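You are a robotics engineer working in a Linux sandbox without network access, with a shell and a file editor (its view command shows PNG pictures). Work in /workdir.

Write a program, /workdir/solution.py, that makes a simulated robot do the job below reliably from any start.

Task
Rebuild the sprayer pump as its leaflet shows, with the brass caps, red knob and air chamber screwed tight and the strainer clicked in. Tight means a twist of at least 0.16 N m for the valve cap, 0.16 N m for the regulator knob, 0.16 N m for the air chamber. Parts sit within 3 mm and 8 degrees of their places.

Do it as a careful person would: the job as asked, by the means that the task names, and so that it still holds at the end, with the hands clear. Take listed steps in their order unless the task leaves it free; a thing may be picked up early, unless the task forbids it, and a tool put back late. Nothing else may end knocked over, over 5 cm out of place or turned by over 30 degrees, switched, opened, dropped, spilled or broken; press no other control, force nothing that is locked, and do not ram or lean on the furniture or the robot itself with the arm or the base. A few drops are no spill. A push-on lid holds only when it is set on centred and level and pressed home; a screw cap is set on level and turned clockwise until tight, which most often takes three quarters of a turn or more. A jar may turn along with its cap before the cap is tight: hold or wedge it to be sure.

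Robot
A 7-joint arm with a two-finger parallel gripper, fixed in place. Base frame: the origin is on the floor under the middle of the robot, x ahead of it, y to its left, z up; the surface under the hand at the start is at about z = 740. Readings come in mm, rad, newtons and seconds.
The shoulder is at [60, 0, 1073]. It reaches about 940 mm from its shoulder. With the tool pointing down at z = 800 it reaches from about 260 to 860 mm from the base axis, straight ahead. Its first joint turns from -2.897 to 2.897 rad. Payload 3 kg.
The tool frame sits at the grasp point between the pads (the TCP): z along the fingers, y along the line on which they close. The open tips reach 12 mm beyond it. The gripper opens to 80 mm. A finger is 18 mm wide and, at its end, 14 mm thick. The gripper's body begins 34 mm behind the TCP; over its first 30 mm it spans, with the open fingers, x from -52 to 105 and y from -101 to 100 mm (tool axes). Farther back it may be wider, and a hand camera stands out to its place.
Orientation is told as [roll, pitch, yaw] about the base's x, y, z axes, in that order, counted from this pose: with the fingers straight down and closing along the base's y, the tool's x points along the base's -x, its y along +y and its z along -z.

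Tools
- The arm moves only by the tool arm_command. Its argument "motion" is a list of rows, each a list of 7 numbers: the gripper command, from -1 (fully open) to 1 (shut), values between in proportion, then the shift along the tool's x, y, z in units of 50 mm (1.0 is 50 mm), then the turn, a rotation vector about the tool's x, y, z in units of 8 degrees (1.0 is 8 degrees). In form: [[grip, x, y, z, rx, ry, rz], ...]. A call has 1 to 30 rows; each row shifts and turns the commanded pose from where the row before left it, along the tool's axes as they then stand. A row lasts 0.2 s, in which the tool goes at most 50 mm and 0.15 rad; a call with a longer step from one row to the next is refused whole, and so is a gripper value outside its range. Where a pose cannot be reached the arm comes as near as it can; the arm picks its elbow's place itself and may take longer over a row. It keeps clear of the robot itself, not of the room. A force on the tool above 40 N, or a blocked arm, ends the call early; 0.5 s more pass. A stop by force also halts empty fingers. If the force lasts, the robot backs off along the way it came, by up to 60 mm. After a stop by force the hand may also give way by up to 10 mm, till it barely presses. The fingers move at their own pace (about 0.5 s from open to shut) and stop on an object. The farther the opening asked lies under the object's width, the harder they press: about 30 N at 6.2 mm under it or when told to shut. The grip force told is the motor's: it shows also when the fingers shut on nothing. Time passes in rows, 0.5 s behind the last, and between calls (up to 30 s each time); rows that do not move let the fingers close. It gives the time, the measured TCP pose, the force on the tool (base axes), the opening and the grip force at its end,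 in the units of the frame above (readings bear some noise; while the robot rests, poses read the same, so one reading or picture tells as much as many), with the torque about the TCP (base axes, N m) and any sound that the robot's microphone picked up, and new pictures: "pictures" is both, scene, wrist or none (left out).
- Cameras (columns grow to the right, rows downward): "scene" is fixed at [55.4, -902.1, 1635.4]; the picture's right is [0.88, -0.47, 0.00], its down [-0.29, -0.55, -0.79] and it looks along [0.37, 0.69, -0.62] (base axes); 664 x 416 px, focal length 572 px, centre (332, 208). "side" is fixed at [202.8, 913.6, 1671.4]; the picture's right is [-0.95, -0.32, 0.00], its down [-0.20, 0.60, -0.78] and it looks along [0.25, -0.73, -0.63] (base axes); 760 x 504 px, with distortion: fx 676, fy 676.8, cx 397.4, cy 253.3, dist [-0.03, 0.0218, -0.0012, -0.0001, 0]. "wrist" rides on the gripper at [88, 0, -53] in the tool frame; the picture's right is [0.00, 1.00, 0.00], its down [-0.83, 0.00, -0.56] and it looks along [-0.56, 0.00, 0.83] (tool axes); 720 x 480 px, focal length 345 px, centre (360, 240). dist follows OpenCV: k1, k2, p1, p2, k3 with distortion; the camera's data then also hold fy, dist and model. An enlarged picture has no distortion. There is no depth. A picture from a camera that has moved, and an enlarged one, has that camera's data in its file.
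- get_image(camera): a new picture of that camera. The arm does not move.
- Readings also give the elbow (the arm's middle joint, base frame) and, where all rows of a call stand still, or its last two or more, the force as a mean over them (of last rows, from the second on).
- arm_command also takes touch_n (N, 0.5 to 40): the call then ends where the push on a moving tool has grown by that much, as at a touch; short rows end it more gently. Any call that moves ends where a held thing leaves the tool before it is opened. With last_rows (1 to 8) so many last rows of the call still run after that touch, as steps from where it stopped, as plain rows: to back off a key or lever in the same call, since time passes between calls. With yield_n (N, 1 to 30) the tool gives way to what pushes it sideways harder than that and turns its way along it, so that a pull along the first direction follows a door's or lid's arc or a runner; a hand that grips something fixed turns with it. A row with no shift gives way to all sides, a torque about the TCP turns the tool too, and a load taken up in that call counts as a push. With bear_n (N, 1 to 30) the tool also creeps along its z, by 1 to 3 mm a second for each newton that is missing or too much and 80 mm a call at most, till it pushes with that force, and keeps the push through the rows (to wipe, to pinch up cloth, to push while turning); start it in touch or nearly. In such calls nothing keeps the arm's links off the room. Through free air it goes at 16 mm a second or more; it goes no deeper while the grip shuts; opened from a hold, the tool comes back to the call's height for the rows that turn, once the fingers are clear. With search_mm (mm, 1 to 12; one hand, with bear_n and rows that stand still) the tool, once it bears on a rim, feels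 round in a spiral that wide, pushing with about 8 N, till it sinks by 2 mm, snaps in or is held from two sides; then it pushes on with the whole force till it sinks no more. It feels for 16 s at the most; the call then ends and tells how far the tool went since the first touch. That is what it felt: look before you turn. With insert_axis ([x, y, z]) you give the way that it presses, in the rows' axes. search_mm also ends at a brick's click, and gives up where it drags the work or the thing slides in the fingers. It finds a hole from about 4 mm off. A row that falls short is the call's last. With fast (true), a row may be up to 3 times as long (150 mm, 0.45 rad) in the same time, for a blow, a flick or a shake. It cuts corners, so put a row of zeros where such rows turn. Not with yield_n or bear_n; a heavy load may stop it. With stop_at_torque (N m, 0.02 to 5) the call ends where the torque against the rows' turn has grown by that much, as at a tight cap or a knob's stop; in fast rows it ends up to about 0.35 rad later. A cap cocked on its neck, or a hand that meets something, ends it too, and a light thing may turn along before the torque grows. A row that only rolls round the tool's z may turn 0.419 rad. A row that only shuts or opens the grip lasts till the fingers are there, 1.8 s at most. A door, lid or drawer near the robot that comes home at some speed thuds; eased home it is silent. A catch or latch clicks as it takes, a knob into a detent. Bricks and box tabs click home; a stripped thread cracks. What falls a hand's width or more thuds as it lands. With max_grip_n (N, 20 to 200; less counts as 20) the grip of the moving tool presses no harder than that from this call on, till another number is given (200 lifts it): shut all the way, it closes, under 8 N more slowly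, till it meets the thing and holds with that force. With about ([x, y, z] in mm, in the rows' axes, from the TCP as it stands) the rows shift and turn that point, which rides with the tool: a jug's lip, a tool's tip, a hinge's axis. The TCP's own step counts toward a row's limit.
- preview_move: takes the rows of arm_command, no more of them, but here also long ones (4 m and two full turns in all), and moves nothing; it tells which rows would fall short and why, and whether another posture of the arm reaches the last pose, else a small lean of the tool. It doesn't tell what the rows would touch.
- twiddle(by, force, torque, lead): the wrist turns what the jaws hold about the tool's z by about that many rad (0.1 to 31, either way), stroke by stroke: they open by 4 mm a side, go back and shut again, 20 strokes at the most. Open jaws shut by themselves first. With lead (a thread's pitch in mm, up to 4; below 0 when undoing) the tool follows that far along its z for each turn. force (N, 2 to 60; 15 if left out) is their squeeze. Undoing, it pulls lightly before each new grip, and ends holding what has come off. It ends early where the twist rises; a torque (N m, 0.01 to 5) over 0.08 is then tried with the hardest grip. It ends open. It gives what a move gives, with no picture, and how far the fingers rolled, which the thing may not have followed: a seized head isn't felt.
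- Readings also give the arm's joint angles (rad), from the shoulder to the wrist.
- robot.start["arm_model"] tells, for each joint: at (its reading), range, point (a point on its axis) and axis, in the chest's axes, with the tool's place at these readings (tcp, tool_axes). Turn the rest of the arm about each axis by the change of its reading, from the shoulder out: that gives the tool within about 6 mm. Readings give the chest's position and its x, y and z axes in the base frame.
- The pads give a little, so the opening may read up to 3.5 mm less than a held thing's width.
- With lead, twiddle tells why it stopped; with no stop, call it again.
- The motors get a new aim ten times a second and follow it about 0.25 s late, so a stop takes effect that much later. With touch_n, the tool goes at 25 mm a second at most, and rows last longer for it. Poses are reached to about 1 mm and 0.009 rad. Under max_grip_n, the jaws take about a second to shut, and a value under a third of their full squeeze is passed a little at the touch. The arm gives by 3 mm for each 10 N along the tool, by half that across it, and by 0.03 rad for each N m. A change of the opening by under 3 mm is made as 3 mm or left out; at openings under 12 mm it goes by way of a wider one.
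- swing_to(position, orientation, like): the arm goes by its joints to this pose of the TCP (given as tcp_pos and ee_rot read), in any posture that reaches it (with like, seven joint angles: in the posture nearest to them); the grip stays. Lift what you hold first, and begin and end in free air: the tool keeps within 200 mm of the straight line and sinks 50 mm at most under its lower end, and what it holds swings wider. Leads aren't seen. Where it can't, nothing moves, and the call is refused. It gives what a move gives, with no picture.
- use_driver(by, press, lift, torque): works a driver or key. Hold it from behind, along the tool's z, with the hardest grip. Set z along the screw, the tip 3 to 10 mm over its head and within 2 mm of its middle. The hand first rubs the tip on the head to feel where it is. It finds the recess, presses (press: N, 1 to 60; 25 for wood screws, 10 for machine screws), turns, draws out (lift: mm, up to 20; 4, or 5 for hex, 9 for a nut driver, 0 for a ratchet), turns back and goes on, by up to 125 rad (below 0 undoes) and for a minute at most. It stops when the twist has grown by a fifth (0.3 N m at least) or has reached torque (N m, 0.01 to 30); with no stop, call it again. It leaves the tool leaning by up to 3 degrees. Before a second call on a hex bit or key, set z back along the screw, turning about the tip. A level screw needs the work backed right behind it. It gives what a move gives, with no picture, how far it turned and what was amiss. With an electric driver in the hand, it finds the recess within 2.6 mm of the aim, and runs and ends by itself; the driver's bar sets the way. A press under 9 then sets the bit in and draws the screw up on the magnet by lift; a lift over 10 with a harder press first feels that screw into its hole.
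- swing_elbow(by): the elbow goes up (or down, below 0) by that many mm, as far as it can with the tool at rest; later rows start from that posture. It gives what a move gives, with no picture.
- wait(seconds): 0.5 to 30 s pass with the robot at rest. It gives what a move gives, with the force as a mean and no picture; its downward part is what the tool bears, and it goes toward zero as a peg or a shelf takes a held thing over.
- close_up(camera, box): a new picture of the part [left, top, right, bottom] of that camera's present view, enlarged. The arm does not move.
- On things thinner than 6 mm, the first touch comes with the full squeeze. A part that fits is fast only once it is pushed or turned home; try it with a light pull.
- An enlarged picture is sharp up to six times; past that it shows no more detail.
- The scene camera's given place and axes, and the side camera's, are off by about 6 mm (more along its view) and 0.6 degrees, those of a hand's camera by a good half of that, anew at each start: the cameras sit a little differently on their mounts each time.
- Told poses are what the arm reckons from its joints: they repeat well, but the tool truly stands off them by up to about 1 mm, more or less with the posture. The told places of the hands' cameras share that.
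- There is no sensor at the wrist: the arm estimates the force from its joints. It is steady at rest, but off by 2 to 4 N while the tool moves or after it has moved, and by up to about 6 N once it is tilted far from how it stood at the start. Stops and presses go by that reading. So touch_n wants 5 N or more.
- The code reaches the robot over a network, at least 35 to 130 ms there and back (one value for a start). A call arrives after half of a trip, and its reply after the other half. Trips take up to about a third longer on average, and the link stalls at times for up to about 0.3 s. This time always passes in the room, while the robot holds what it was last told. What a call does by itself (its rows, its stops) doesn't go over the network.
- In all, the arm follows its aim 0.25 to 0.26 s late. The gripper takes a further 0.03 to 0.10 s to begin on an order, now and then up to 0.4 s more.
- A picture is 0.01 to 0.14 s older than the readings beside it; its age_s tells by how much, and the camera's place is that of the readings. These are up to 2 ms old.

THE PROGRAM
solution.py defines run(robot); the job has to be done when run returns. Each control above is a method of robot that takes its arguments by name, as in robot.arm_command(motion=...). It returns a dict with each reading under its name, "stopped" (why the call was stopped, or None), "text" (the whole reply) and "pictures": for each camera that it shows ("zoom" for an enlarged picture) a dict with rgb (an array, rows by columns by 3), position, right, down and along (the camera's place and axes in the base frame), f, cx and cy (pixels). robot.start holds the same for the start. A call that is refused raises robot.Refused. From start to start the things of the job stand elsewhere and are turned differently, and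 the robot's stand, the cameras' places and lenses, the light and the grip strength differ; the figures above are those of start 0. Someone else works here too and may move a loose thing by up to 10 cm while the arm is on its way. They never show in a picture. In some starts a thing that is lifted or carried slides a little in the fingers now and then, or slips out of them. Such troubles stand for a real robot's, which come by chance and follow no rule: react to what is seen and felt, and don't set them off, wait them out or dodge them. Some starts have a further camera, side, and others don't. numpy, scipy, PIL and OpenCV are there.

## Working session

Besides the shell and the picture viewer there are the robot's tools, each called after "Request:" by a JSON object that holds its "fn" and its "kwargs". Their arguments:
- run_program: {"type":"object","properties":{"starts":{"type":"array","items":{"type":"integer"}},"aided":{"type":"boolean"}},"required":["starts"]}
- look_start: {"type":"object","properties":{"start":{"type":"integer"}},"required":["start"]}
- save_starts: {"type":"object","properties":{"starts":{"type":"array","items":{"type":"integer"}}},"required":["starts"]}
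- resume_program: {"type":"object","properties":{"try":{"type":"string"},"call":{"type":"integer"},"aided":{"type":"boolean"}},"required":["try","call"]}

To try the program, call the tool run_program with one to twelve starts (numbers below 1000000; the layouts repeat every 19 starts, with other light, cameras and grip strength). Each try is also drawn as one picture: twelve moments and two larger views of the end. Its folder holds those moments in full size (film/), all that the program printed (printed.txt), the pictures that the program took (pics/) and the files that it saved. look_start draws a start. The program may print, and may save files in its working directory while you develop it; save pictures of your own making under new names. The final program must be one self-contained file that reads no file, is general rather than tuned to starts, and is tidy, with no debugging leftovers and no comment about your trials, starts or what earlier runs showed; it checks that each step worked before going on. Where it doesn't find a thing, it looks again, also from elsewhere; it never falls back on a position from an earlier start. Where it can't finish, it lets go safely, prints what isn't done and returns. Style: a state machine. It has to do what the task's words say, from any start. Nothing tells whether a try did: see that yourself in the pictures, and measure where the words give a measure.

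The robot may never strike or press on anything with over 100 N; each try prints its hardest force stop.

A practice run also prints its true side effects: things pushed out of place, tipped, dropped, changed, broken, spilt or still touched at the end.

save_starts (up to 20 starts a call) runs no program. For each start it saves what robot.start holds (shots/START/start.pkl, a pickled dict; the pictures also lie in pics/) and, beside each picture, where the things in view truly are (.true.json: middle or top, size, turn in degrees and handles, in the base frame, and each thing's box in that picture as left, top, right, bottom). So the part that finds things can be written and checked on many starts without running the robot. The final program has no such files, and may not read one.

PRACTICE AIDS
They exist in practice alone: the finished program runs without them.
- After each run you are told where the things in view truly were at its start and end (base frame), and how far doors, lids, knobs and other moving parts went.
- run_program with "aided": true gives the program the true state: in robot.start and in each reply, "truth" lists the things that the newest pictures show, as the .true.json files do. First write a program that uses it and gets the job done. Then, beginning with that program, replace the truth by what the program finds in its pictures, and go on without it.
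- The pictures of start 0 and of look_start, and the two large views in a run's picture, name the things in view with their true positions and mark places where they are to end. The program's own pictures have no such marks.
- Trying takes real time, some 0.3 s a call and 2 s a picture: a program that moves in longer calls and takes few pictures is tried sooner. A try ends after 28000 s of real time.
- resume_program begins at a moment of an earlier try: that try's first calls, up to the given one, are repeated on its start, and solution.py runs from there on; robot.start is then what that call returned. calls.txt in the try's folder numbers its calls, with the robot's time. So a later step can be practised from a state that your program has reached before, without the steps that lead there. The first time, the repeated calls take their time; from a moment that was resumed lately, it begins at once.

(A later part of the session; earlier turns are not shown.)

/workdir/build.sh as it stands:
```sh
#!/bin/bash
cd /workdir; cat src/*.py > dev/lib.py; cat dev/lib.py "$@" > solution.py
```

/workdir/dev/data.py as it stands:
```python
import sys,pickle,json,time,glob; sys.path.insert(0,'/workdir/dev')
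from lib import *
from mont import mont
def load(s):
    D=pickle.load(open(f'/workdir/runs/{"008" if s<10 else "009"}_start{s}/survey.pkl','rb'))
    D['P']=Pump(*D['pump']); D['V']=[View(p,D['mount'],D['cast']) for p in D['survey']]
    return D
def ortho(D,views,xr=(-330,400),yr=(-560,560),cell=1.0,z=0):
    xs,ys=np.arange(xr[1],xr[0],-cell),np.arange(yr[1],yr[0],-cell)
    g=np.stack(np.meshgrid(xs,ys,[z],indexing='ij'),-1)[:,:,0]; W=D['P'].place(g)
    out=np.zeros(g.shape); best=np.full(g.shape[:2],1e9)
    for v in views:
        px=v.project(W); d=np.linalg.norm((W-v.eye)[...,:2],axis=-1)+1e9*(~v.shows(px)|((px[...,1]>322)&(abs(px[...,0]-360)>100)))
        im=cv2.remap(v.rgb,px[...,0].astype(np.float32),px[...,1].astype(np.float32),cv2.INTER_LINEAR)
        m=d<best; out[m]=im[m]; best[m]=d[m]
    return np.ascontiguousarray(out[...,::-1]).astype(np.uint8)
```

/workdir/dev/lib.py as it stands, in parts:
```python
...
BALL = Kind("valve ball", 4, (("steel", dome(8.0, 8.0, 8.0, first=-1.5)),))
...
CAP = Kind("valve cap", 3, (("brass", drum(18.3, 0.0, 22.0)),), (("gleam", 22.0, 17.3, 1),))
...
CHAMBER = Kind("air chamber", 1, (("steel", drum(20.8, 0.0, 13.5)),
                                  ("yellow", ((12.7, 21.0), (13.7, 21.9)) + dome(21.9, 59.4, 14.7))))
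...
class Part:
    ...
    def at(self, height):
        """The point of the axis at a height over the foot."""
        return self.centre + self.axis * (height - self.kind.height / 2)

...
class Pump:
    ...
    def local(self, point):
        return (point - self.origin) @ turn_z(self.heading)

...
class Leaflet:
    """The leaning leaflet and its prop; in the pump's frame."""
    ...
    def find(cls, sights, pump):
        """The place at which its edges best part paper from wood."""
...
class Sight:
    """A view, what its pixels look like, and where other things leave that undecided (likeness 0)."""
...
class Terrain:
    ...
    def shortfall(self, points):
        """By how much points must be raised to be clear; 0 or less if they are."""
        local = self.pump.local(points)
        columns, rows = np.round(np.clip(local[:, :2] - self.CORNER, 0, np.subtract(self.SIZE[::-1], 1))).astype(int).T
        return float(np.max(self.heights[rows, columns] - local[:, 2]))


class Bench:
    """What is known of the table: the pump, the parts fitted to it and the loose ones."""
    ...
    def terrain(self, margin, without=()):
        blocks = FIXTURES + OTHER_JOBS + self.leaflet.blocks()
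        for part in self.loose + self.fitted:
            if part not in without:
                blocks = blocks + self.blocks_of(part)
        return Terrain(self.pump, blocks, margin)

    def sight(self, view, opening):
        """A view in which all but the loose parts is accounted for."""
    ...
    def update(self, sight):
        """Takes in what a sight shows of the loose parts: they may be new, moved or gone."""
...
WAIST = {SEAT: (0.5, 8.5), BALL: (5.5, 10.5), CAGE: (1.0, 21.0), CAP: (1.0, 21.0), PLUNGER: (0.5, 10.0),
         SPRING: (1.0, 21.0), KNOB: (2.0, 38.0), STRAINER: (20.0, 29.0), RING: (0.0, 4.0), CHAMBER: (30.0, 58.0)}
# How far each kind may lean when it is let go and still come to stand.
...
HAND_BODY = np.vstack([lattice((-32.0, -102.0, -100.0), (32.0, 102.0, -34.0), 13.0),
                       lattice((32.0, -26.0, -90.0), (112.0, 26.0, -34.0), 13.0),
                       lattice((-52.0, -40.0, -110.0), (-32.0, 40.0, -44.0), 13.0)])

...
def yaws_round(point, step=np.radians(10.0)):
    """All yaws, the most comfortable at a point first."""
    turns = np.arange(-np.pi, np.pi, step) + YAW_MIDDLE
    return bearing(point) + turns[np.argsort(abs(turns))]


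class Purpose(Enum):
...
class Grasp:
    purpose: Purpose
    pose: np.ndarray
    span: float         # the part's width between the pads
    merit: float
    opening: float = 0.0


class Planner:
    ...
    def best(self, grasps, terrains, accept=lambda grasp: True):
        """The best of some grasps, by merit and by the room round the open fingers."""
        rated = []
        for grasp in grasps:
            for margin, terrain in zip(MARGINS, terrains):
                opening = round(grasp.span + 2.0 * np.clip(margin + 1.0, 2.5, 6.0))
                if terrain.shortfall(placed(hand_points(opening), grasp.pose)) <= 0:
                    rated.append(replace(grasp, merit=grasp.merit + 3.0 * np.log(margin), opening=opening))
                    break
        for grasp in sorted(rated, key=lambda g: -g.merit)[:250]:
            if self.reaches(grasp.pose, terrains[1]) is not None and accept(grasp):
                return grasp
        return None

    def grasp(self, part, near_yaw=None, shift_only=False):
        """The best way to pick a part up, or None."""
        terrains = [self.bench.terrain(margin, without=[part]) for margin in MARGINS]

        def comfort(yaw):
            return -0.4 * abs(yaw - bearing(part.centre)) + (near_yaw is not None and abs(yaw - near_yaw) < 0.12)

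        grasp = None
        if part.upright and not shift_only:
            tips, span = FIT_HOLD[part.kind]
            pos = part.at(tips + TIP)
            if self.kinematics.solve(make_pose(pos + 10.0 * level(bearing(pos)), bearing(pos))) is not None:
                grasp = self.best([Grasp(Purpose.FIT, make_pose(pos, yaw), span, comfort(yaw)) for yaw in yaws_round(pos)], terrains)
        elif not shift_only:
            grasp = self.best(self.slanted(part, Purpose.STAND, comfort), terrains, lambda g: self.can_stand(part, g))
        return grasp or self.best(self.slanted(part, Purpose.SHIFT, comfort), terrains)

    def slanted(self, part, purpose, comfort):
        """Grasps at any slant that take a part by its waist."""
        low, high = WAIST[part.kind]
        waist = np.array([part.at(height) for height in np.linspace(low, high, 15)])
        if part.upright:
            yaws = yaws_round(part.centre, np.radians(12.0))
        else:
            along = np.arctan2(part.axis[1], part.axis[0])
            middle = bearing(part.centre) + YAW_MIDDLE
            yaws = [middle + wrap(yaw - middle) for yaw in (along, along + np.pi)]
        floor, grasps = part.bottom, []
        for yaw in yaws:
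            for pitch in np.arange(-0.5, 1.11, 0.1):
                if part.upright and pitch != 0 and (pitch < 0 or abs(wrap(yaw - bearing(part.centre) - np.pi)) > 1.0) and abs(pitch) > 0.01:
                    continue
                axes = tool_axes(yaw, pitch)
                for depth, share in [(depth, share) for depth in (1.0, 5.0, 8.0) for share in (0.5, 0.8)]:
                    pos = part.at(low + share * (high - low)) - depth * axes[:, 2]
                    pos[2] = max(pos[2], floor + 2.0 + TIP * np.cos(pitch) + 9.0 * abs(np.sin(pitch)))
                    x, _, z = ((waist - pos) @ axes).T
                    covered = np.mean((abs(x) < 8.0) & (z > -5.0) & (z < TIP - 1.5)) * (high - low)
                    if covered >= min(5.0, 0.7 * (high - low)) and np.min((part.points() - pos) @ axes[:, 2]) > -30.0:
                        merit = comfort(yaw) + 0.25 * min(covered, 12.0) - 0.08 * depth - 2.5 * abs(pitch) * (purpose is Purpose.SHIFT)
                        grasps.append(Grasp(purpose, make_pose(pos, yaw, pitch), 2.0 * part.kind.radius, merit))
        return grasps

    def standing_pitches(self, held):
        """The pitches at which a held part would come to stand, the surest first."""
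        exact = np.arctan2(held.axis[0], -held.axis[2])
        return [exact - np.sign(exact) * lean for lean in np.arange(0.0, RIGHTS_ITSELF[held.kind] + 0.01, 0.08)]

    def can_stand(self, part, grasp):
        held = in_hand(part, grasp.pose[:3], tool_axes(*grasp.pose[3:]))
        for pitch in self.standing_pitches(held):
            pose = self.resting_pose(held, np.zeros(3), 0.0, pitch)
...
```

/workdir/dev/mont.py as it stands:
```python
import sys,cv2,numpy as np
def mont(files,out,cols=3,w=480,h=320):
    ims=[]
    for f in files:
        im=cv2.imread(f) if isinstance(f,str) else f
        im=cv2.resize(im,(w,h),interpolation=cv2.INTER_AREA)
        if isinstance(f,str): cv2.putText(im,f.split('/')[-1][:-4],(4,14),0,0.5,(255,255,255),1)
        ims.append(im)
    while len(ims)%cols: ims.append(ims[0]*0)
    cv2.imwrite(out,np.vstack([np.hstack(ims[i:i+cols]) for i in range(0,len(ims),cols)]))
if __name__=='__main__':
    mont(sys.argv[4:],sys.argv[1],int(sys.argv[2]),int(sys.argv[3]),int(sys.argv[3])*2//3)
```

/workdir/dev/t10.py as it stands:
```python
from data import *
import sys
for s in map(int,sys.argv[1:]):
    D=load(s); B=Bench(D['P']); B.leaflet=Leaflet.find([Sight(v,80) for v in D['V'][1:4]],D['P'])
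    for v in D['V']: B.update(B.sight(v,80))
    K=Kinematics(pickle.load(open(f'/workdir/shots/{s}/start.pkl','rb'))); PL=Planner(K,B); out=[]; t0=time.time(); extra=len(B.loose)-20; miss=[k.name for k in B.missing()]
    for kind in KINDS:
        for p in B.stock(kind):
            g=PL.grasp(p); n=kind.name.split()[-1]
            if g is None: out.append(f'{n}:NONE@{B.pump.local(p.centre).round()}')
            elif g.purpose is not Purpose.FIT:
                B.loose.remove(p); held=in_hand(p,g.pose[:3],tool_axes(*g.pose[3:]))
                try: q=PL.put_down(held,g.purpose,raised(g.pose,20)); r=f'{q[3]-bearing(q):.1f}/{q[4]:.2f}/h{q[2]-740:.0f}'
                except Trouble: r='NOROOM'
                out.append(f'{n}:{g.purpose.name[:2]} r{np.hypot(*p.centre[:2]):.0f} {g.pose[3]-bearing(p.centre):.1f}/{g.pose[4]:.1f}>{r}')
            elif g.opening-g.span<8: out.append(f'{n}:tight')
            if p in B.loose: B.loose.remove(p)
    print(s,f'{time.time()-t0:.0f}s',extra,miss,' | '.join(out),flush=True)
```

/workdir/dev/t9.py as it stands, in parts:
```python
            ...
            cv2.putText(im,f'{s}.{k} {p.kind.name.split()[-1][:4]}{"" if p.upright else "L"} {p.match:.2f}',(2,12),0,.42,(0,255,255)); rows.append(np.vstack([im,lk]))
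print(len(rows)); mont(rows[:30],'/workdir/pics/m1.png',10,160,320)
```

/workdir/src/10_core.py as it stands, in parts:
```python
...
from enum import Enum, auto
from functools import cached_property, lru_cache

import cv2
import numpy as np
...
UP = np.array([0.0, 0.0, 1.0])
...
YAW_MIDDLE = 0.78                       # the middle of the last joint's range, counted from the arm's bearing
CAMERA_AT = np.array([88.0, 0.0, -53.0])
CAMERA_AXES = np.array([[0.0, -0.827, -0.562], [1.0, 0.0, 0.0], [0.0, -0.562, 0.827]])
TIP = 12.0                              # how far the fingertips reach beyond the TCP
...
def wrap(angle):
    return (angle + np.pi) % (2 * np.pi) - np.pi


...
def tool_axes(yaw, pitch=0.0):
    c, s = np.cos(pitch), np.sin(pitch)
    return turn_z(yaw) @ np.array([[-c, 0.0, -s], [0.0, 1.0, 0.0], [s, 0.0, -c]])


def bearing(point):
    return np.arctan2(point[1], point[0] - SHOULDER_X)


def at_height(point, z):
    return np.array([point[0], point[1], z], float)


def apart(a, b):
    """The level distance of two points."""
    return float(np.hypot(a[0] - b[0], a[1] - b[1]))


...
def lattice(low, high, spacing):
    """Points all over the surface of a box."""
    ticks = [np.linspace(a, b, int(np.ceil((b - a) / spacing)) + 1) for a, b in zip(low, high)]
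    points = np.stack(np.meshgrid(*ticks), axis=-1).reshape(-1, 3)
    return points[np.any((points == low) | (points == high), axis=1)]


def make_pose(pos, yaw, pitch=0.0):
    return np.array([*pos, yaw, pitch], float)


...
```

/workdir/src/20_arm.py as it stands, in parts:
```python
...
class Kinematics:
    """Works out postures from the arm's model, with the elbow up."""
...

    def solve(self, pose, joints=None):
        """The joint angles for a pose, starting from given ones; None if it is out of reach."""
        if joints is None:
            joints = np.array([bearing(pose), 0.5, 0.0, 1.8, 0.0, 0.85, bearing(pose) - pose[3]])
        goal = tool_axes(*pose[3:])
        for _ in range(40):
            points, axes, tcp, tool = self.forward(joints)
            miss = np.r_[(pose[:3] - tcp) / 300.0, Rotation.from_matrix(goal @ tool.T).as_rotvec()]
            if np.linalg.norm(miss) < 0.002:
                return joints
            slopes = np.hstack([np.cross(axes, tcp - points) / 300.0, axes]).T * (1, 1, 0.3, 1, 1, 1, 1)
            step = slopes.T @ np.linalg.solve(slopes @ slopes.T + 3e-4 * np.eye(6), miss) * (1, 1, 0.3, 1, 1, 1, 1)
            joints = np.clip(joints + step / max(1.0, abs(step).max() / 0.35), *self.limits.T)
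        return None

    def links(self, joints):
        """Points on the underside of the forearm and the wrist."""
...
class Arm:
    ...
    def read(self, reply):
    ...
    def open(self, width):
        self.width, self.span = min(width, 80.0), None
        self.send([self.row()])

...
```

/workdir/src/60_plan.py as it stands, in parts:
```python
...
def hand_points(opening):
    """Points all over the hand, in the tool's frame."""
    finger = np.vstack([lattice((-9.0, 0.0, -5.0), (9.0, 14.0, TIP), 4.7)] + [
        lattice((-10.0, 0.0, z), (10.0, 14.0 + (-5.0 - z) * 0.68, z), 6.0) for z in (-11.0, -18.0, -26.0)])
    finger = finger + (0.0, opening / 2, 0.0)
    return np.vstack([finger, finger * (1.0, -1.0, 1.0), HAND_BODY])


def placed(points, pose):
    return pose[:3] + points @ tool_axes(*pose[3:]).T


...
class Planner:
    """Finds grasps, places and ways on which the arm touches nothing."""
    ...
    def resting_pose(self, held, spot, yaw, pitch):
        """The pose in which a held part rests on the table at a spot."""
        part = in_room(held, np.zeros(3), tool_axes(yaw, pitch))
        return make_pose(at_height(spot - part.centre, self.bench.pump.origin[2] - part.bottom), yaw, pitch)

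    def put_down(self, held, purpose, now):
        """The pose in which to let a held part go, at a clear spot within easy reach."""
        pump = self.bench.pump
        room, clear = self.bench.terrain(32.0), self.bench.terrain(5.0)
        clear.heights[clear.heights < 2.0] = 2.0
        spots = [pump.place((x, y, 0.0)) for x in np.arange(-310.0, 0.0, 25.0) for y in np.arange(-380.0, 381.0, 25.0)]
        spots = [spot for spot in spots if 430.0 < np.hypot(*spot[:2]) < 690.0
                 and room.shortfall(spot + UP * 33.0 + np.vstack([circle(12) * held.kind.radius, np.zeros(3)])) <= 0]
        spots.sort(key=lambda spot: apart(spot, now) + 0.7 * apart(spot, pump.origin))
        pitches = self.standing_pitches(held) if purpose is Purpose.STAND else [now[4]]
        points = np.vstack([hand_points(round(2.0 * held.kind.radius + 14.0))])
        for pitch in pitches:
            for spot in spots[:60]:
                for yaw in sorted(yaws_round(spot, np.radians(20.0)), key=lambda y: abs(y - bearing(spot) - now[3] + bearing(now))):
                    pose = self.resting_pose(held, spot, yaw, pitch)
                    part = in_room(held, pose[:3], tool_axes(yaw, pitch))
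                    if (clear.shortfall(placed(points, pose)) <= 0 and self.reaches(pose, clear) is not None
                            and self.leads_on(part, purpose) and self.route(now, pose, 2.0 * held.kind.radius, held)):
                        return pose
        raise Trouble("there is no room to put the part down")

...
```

```bash
cd /workdir && python - <<'EOF'
s=open('src/60_plan.py').read()
s=s.replace('''                       lattice((32.0, -26.0, -90.0), (112.0, 26.0, -34.0), 13.0),
''','''                       lattice((-24.0, -30.0, -40.0), (24.0, 24.0, 2.0), 12.0) @ CAMERA_AXES.T + CAMERA_AT,
                       lattice((32.0, -15.0, -110.0), (80.0, 15.0, -68.0), 15.0),
''')
s=s.replace("CHAMBER: (30.0, 58.0)}","CHAMBER: (2.0, 58.0)}")
a=s.index('    def slanted'); b=s.index('    def standing_pitches')
s=s[:a]+'''    def slanted(self, part, purpose, comfort):
        """Grasps at any slant that take a part by its waist or, to shift a lying one, by its ends."""
        kind, (low, high) = part.kind, WAIST[part.kind]
        waist = np.array([part.at(height) for height in np.linspace(low, high, 29)])
        spots = [part.at(low + share * (high - low)) for share in ((0.5, 0.8) if high - low < 30.0 else (0.1, 0.4, 0.6, 0.8, 0.95))]
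        along = np.arctan2(part.axis[1], part.axis[0])
        if part.upright:
            holds = [(yaw, waist, spots, 2.0 * kind.radius, 0.0, 0.0) for yaw in yaws_round(part.centre, np.radians(10.0))]
        else:
            skews = (0.0,) if purpose is Purpose.STAND else (0.0, -0.2, 0.2, -0.4, 0.4)
            holds = [(along + turn + skew, waist, spots, 2.0 * kind.radius,
                      2.0 * kind.radius * (1.0 / np.cos(skew) - 1.0) + 18.0 * np.tan(abs(skew)), 5.0 * abs(skew))
                     for turn in (0.0, np.pi) for skew in skews]
            if purpose is Purpose.SHIFT:
                core = part.centre + np.outer(np.linspace(-4.0, 4.0, 9), UP)
                holds += [(along + turn, core, [part.centre], kind.height, 0.0, 3.0) for turn in (-np.pi / 2, np.pi / 2)]
        floor, points, grasps = part.bottom, part.points(), []
        middle = bearing(part.centre) + YAW_MIDDLE
        for yaw, line, spots, span, slack, cost in holds:
            yaw, length = middle + wrap(yaw - middle), np.linalg.norm(line[-1] - line[0])
            for pitch in np.arange(-5, 12) * 0.1:
                axes = tool_axes(yaw, pitch)
                for spot, (across, depth) in product(spots, ((0.0, 1.0), (0.0, 7.0), (-5.0 * np.sign(pitch), 8.5))):
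                    pos = spot - axes @ (across, 0.0, depth)
                    pos[2] = max(pos[2], floor + 2.0 + TIP * np.cos(pitch) + 9.0 * abs(np.sin(pitch)))
                    x, _, z = ((line - pos) @ axes).T
                    covered = np.mean((abs(x) < 8.5) & (z > -5.0) & (z < TIP - 1.0)) * length
                    if covered >= 3.5 and np.min((points - pos) @ axes[:, 2]) > -30.0:
                        merit = comfort(yaw) - cost + 0.3 * min(covered, 12.0) - 0.06 * depth - 0.05 * apart(spot, part.centre)
                        merit -= 2.5 * abs(pitch) * (purpose is Purpose.SHIFT)
                        grasps.append(Grasp(purpose, make_pose(pos, yaw, pitch), span, merit, span + slack))
        return grasps

'''+s[b:]
s=s.replace("    opening: float = 0.0\n","    opening: float      # between the fingers as they go down round the part\n")
s=s.replace("opening = round(grasp.span + 2.0 * np.clip(margin + 1.0, 2.5, 6.0))","opening = min(round(grasp.opening + 2.0 * np.clip(margin + 1.0, 2.5, 6.0)), 80)")
s=s.replace("span, comfort(yaw)) for yaw","span, comfort(yaw), span) for yaw")
s=s.replace('''        rated = []
        for grasp in grasps:
''','''        rated = []
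        for grasp in grasps:
            if self.kinematics.too_far(grasp.pose):
                continue
''')
open('src/60_plan.py','w').write(s)
s=open('src/20_arm.py').read()
s=s.replace('''    def solve(self''','''    def too_far(self, pose):
        """A quick test for poses that the stretched arm cannot reach."""
        along = tool_axes(*pose[3:])[:, 2]
        span = pose[:3] - 207.0 * along - self.points[0]
        return np.hypot(span @ along, np.linalg.norm(np.cross(span, along)) - 88.0) > 713.0

    def solve(self''')
open('src/20_arm.py','w').write(s)
s=open('src/10_core.py').read()
s=s.replace("lru_cache\n","lru_cache\nfrom itertools import product\n")
open('src/10_core.py','w').write(s)
s=open('dev/t10.py').read()
s=s.replace("NONE@{B.pump.local(p.centre).round()}","NONE@{B.pump.local(p.centre).round()[:2]}r{apart(p.centre,(60,0)):.0f}").replace("r{np.hypot(*p.centre[:2]):.0f}","r{apart(p.centre,(60,0)):.0f}")
s=s.replace("out.append(f'{n}:{g.purpose","(g.purpose is Purpose.STAND and r!='NOROOM') or out.append(f'{n}:{g.purpose").replace("elif g.opening-g.span<8: out.append(f'{n}:tight')","")
open('dev/t10.py','w').write(s)
EOF
./build.sh; cd dev; python -c "
from lib import *
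c=lattice((-24.0, -30.0, -40.0), (24.0, 24.0, 2.0), 12.0) @ CAMERA_AXES.T + CAMERA_AT
for p in (-.5,-.7,-.95): print(-(c@tool_axes(0,p).T)[:,2].min())
print(c[c[:,2].argmax()],c.min(0),c.max(0))"; timeout 500 python t10.py 0 1 2 3 4 5 6 7 8 > /tmp/a.txt 2>&1 & cd /workdir/dev; timeout 500 python t10.py 9 10 11 12 13 14 15 16 17 18 > /tmp/b.txt 2>&1; wait; cat /tmp/a.txt /tmp/b.txt
```

```text
23.280808475197627
45.57374894613589
70.78720104465452
[111.686 -24.    -34.486] [ 67.028 -24.    -99.568] [135.29   24.    -34.486]
0 6s 0 [] seat:SH r778 -0.6/-0.2>-0.6/-0.20/h16 | chamber:SH r536 1.4/0.0>2.2/0.00/h29
1 2s 0 [] cage:SH r813 -1.0/-0.3>NOROOM
2 1s 0 [] cap:SH r852 0.4/-0.4>0.4/-0.40/h17
3 4s 0 [] ball:SH r775 -0.6/-0.2>-0.6/-0.20/h15 | cage:SH r842 -0.3/-0.3>-0.3/-0.30/h17 | cap:NONE@[ 195. -248.]r856 | chamber:SH r740 -1.4/0.7>-1.0/0.70/h22
4 3s 0 [] ball:SH r733 -1.3/0.6>3.6/0.60/h17 | cap:SH r819 0.1/-0.2>0.1/-0.20/h16 | chamber:SH r882 2.7/0.7>1.8/0.70/h28
5 2s 0 [] cage:SH r807 -1.1/-0.2>-1.3/-0.20/h18 | spring:SH r884 3.0/0.7>2.5/0.70/h17 | chamber:NONE@[  88. -354.]r893
6 2s 0 [] ball:NONE@[ 143. -159.]r766
7 4s 0 [] seat:SH r790 0.1/0.0>-0.3/0.00/h14 | ball:SH r830 0.4/-0.3>NOROOM | ball:SH r810 0.4/-0.2>0.4/-0.20/h16 | ball:SH r858 -2.4/0.8>-2.4/0.80/h17 | cage:SH r790 0.1/0.0>0.1/0.00/h14 | cap:SH r876 3.0/0.6>2.9/0.60/h18 | spring:SH r804 0.1/-0.1>-0.3/-0.10/h15
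8 2s 0 [] spring:SH r841 2.5/0.7>2.5/0.70/h17 | knob:SH r808 0.1/-0.1>0.1/-0.10/h25
9 1s 2 [] cap:SH r814 -0.1/-0.2>-0.3/-0.20/h16
10 2s 2 [] seat:SH r819 -0.1/-0.2>-0.3/-0.20/h16 | knob:SH r828 -0.4/-0.3>-0.6/-0.30/h38
11 4s 0 [] seat:SH r856 0.1/-0.4>1.5/-0.40/h16 | ball:SH r616 -0.3/-0.1>-0.3/-0.10/h16 | cap:SH r786 0.1/0.0>0.1/0.00/h24 | cap:SH r847 -2.4/0.6>-2.4/0.60/h16
12 2s 0 [] cap:NONE@[ 237. -315.]r871 | knob:SH r874 2.7/0.6>2.5/0.60/h37
13 6s 0 [] ball:SH r808 0.6/-0.2>1.1/-0.20/h16 | knob:SH r811 0.1/-0.1>0.1/-0.10/h18 | chamber:SH r768 1.2/0.0>0.4/0.00/h23
14 3s 0 [] seat:SH r849 2.5/0.5>2.5/0.50/h17 | ball:SH r807 0.3/-0.1>0.1/-0.10/h17 | cage:SH r823 -0.4/-0.2>-0.6/-0.20/h15 | chamber:SH r700 -0.2/0.0>-0.3/0.00/h23
15 2s -1 ['valve ball'] chamber:SH r721 0.1/0.0>0.1/0.00/h23
16 3s 0 [] cap:SH r835 0.3/-0.3>0.4/-0.30/h19 | strainer:SH r700 -0.4/0.0>0.1/0.00/h24
17 5s 0 [] ball:SH r849 -0.3/-0.4>-0.3/-0.40/h20 | cage:SH r722 0.3/0.1>1.8/0.10/h20 | cage:SH r694 0.1/-0.3>NOROOM | cap:SH r808 0.1/-0.1>0.8/-0.10/h15 | strainer:SH r718 -0.2/0.0>0.1/0.00/h17
18 2s 0 [] cage:SH r837 0.1/-0.3>NOROOM | cage:SH r794 0.1/-0.1>-0.3/-0.10/h14
```

```bash
cd /workdir && python - <<'EOF'
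s=open('src/60_plan.py').read()
s=s.replace("lattice((-24.0, -30.0, -40.0), (24.0, 24.0, 2.0), 12.0)","lattice((-25.0, -32.0, -40.0), (25.0, 25.0, 4.0), 12.0)")
s=s.replace("        clear.heights[clear.heights < 2.0] = 2.0\n","")
s=s.replace("at_height(spot - part.centre, self.bench.pump.origin[2] - part.bottom)","at_height(spot - part.centre, self.bench.pump.origin[2] - part.bottom + 0.3)")
s=s.replace("merit -= 2.5 * abs(pitch) * (purpose is Purpose.SHIFT)","merit -= max(2.0 * pitch, -6.0 * pitch) * (purpose is Purpose.SHIFT)")
open('src/60_plan.py','w').write(s)
EOF
./build.sh; cd dev; cat > t11.py <<'EOF'
from data import *
ims=[]
for s,kind,at in ((3,CAP,(195,-248)),(12,CAP,(237,-315)),(6,BALL,(143,-159)),(5,CHAMBER,(88,-354))):
    D=load(s); B=Bench(D['P']); B.leaflet=Leaflet.find([Sight(v,80) for v in D['V'][1:4]],D['P'])
    for v in D['V']: B.update(B.sight(v,80))
    K=Kinematics(pickle.load(open(f'/workdir/shots/{s}/start.pkl','rb'))); PL=Planner(K,B)
    p=min(B.loose,key=lambda q:apart(B.pump.local(q.centre),at)); T=B.terrain(1.0,[p]); G=PL.slanted(p,Purpose.SHIFT,lambda y:0)
    near=[g for g in G if not K.too_far(g.pose)]; sh=[T.shortfall(placed(hand_points(round(min(g.opening+5,80))),g.pose)) for g in near]; free=[g for g,x in zip(near,sh) if x<=0]
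    ik=[(g,K.solve(g.pose)) for g in free]
    print(s,B.pump.local(p.centre).round(),p.axis.round(2),'bear',round(bearing(p.centre)-B.pump.heading,2),len(G),len(near),len(free),np.round(sorted(sh)[:3],1),[(round(g.pose[3]-bearing(g.pose),2),round(g.pose[4],1),None if j is None else round(T.shortfall(K.links(j)))) for g,j in ik][:12])
    ims.append(ortho(D,D['V'],xr=(at[0]-150,at[0]+100),yr=(at[1]-125,at[1]+125),cell=0.7))
mont(ims,'/workdir/pics/m1.png',4,350,350)
EOF
python t11.py
```

```text
3 [ 195. -248.   11.] [0. 0. 1.] bear -0.37 3672 466 0 [28.  29.1 30.3] []
12 [ 237. -315.   11.] [0. 0. 1.] bear -0.26 3672 280 21 [-10.5 -10.5 -10.5] [(np.float64(-2.36), np.float64(1.0), None), (np.float64(3.58), np.float64(0.9), None), (np.float64(3.58), np.float64(0.9), None), (np.float64(3.57), np.float64(1.0), None), (np.float64(3.75), np.float64(0.7), None), (np.float64(3.75), np.float64(0.7), None), (np.float64(3.75), np.float64(0.7), None), (np.float64(3.75), np.float64(0.7), None), (np.float64(3.75), np.float64(0.8), None), (np.float64(3.75), np.float64(0.8), None), (np.float64(3.75), np.float64(0.8), None), (np.float64(3.75), np.float64(0.8), None)]
6 [ 143. -159.    8.] [0. 0. 1.] bear -0.22 3492 2214 0 [38.7 38.7 38.7] []
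5 [  88. -354.   22.] [-0.57 -0.82  0.  ] bear -0.68 1911 0 0 [] []
```

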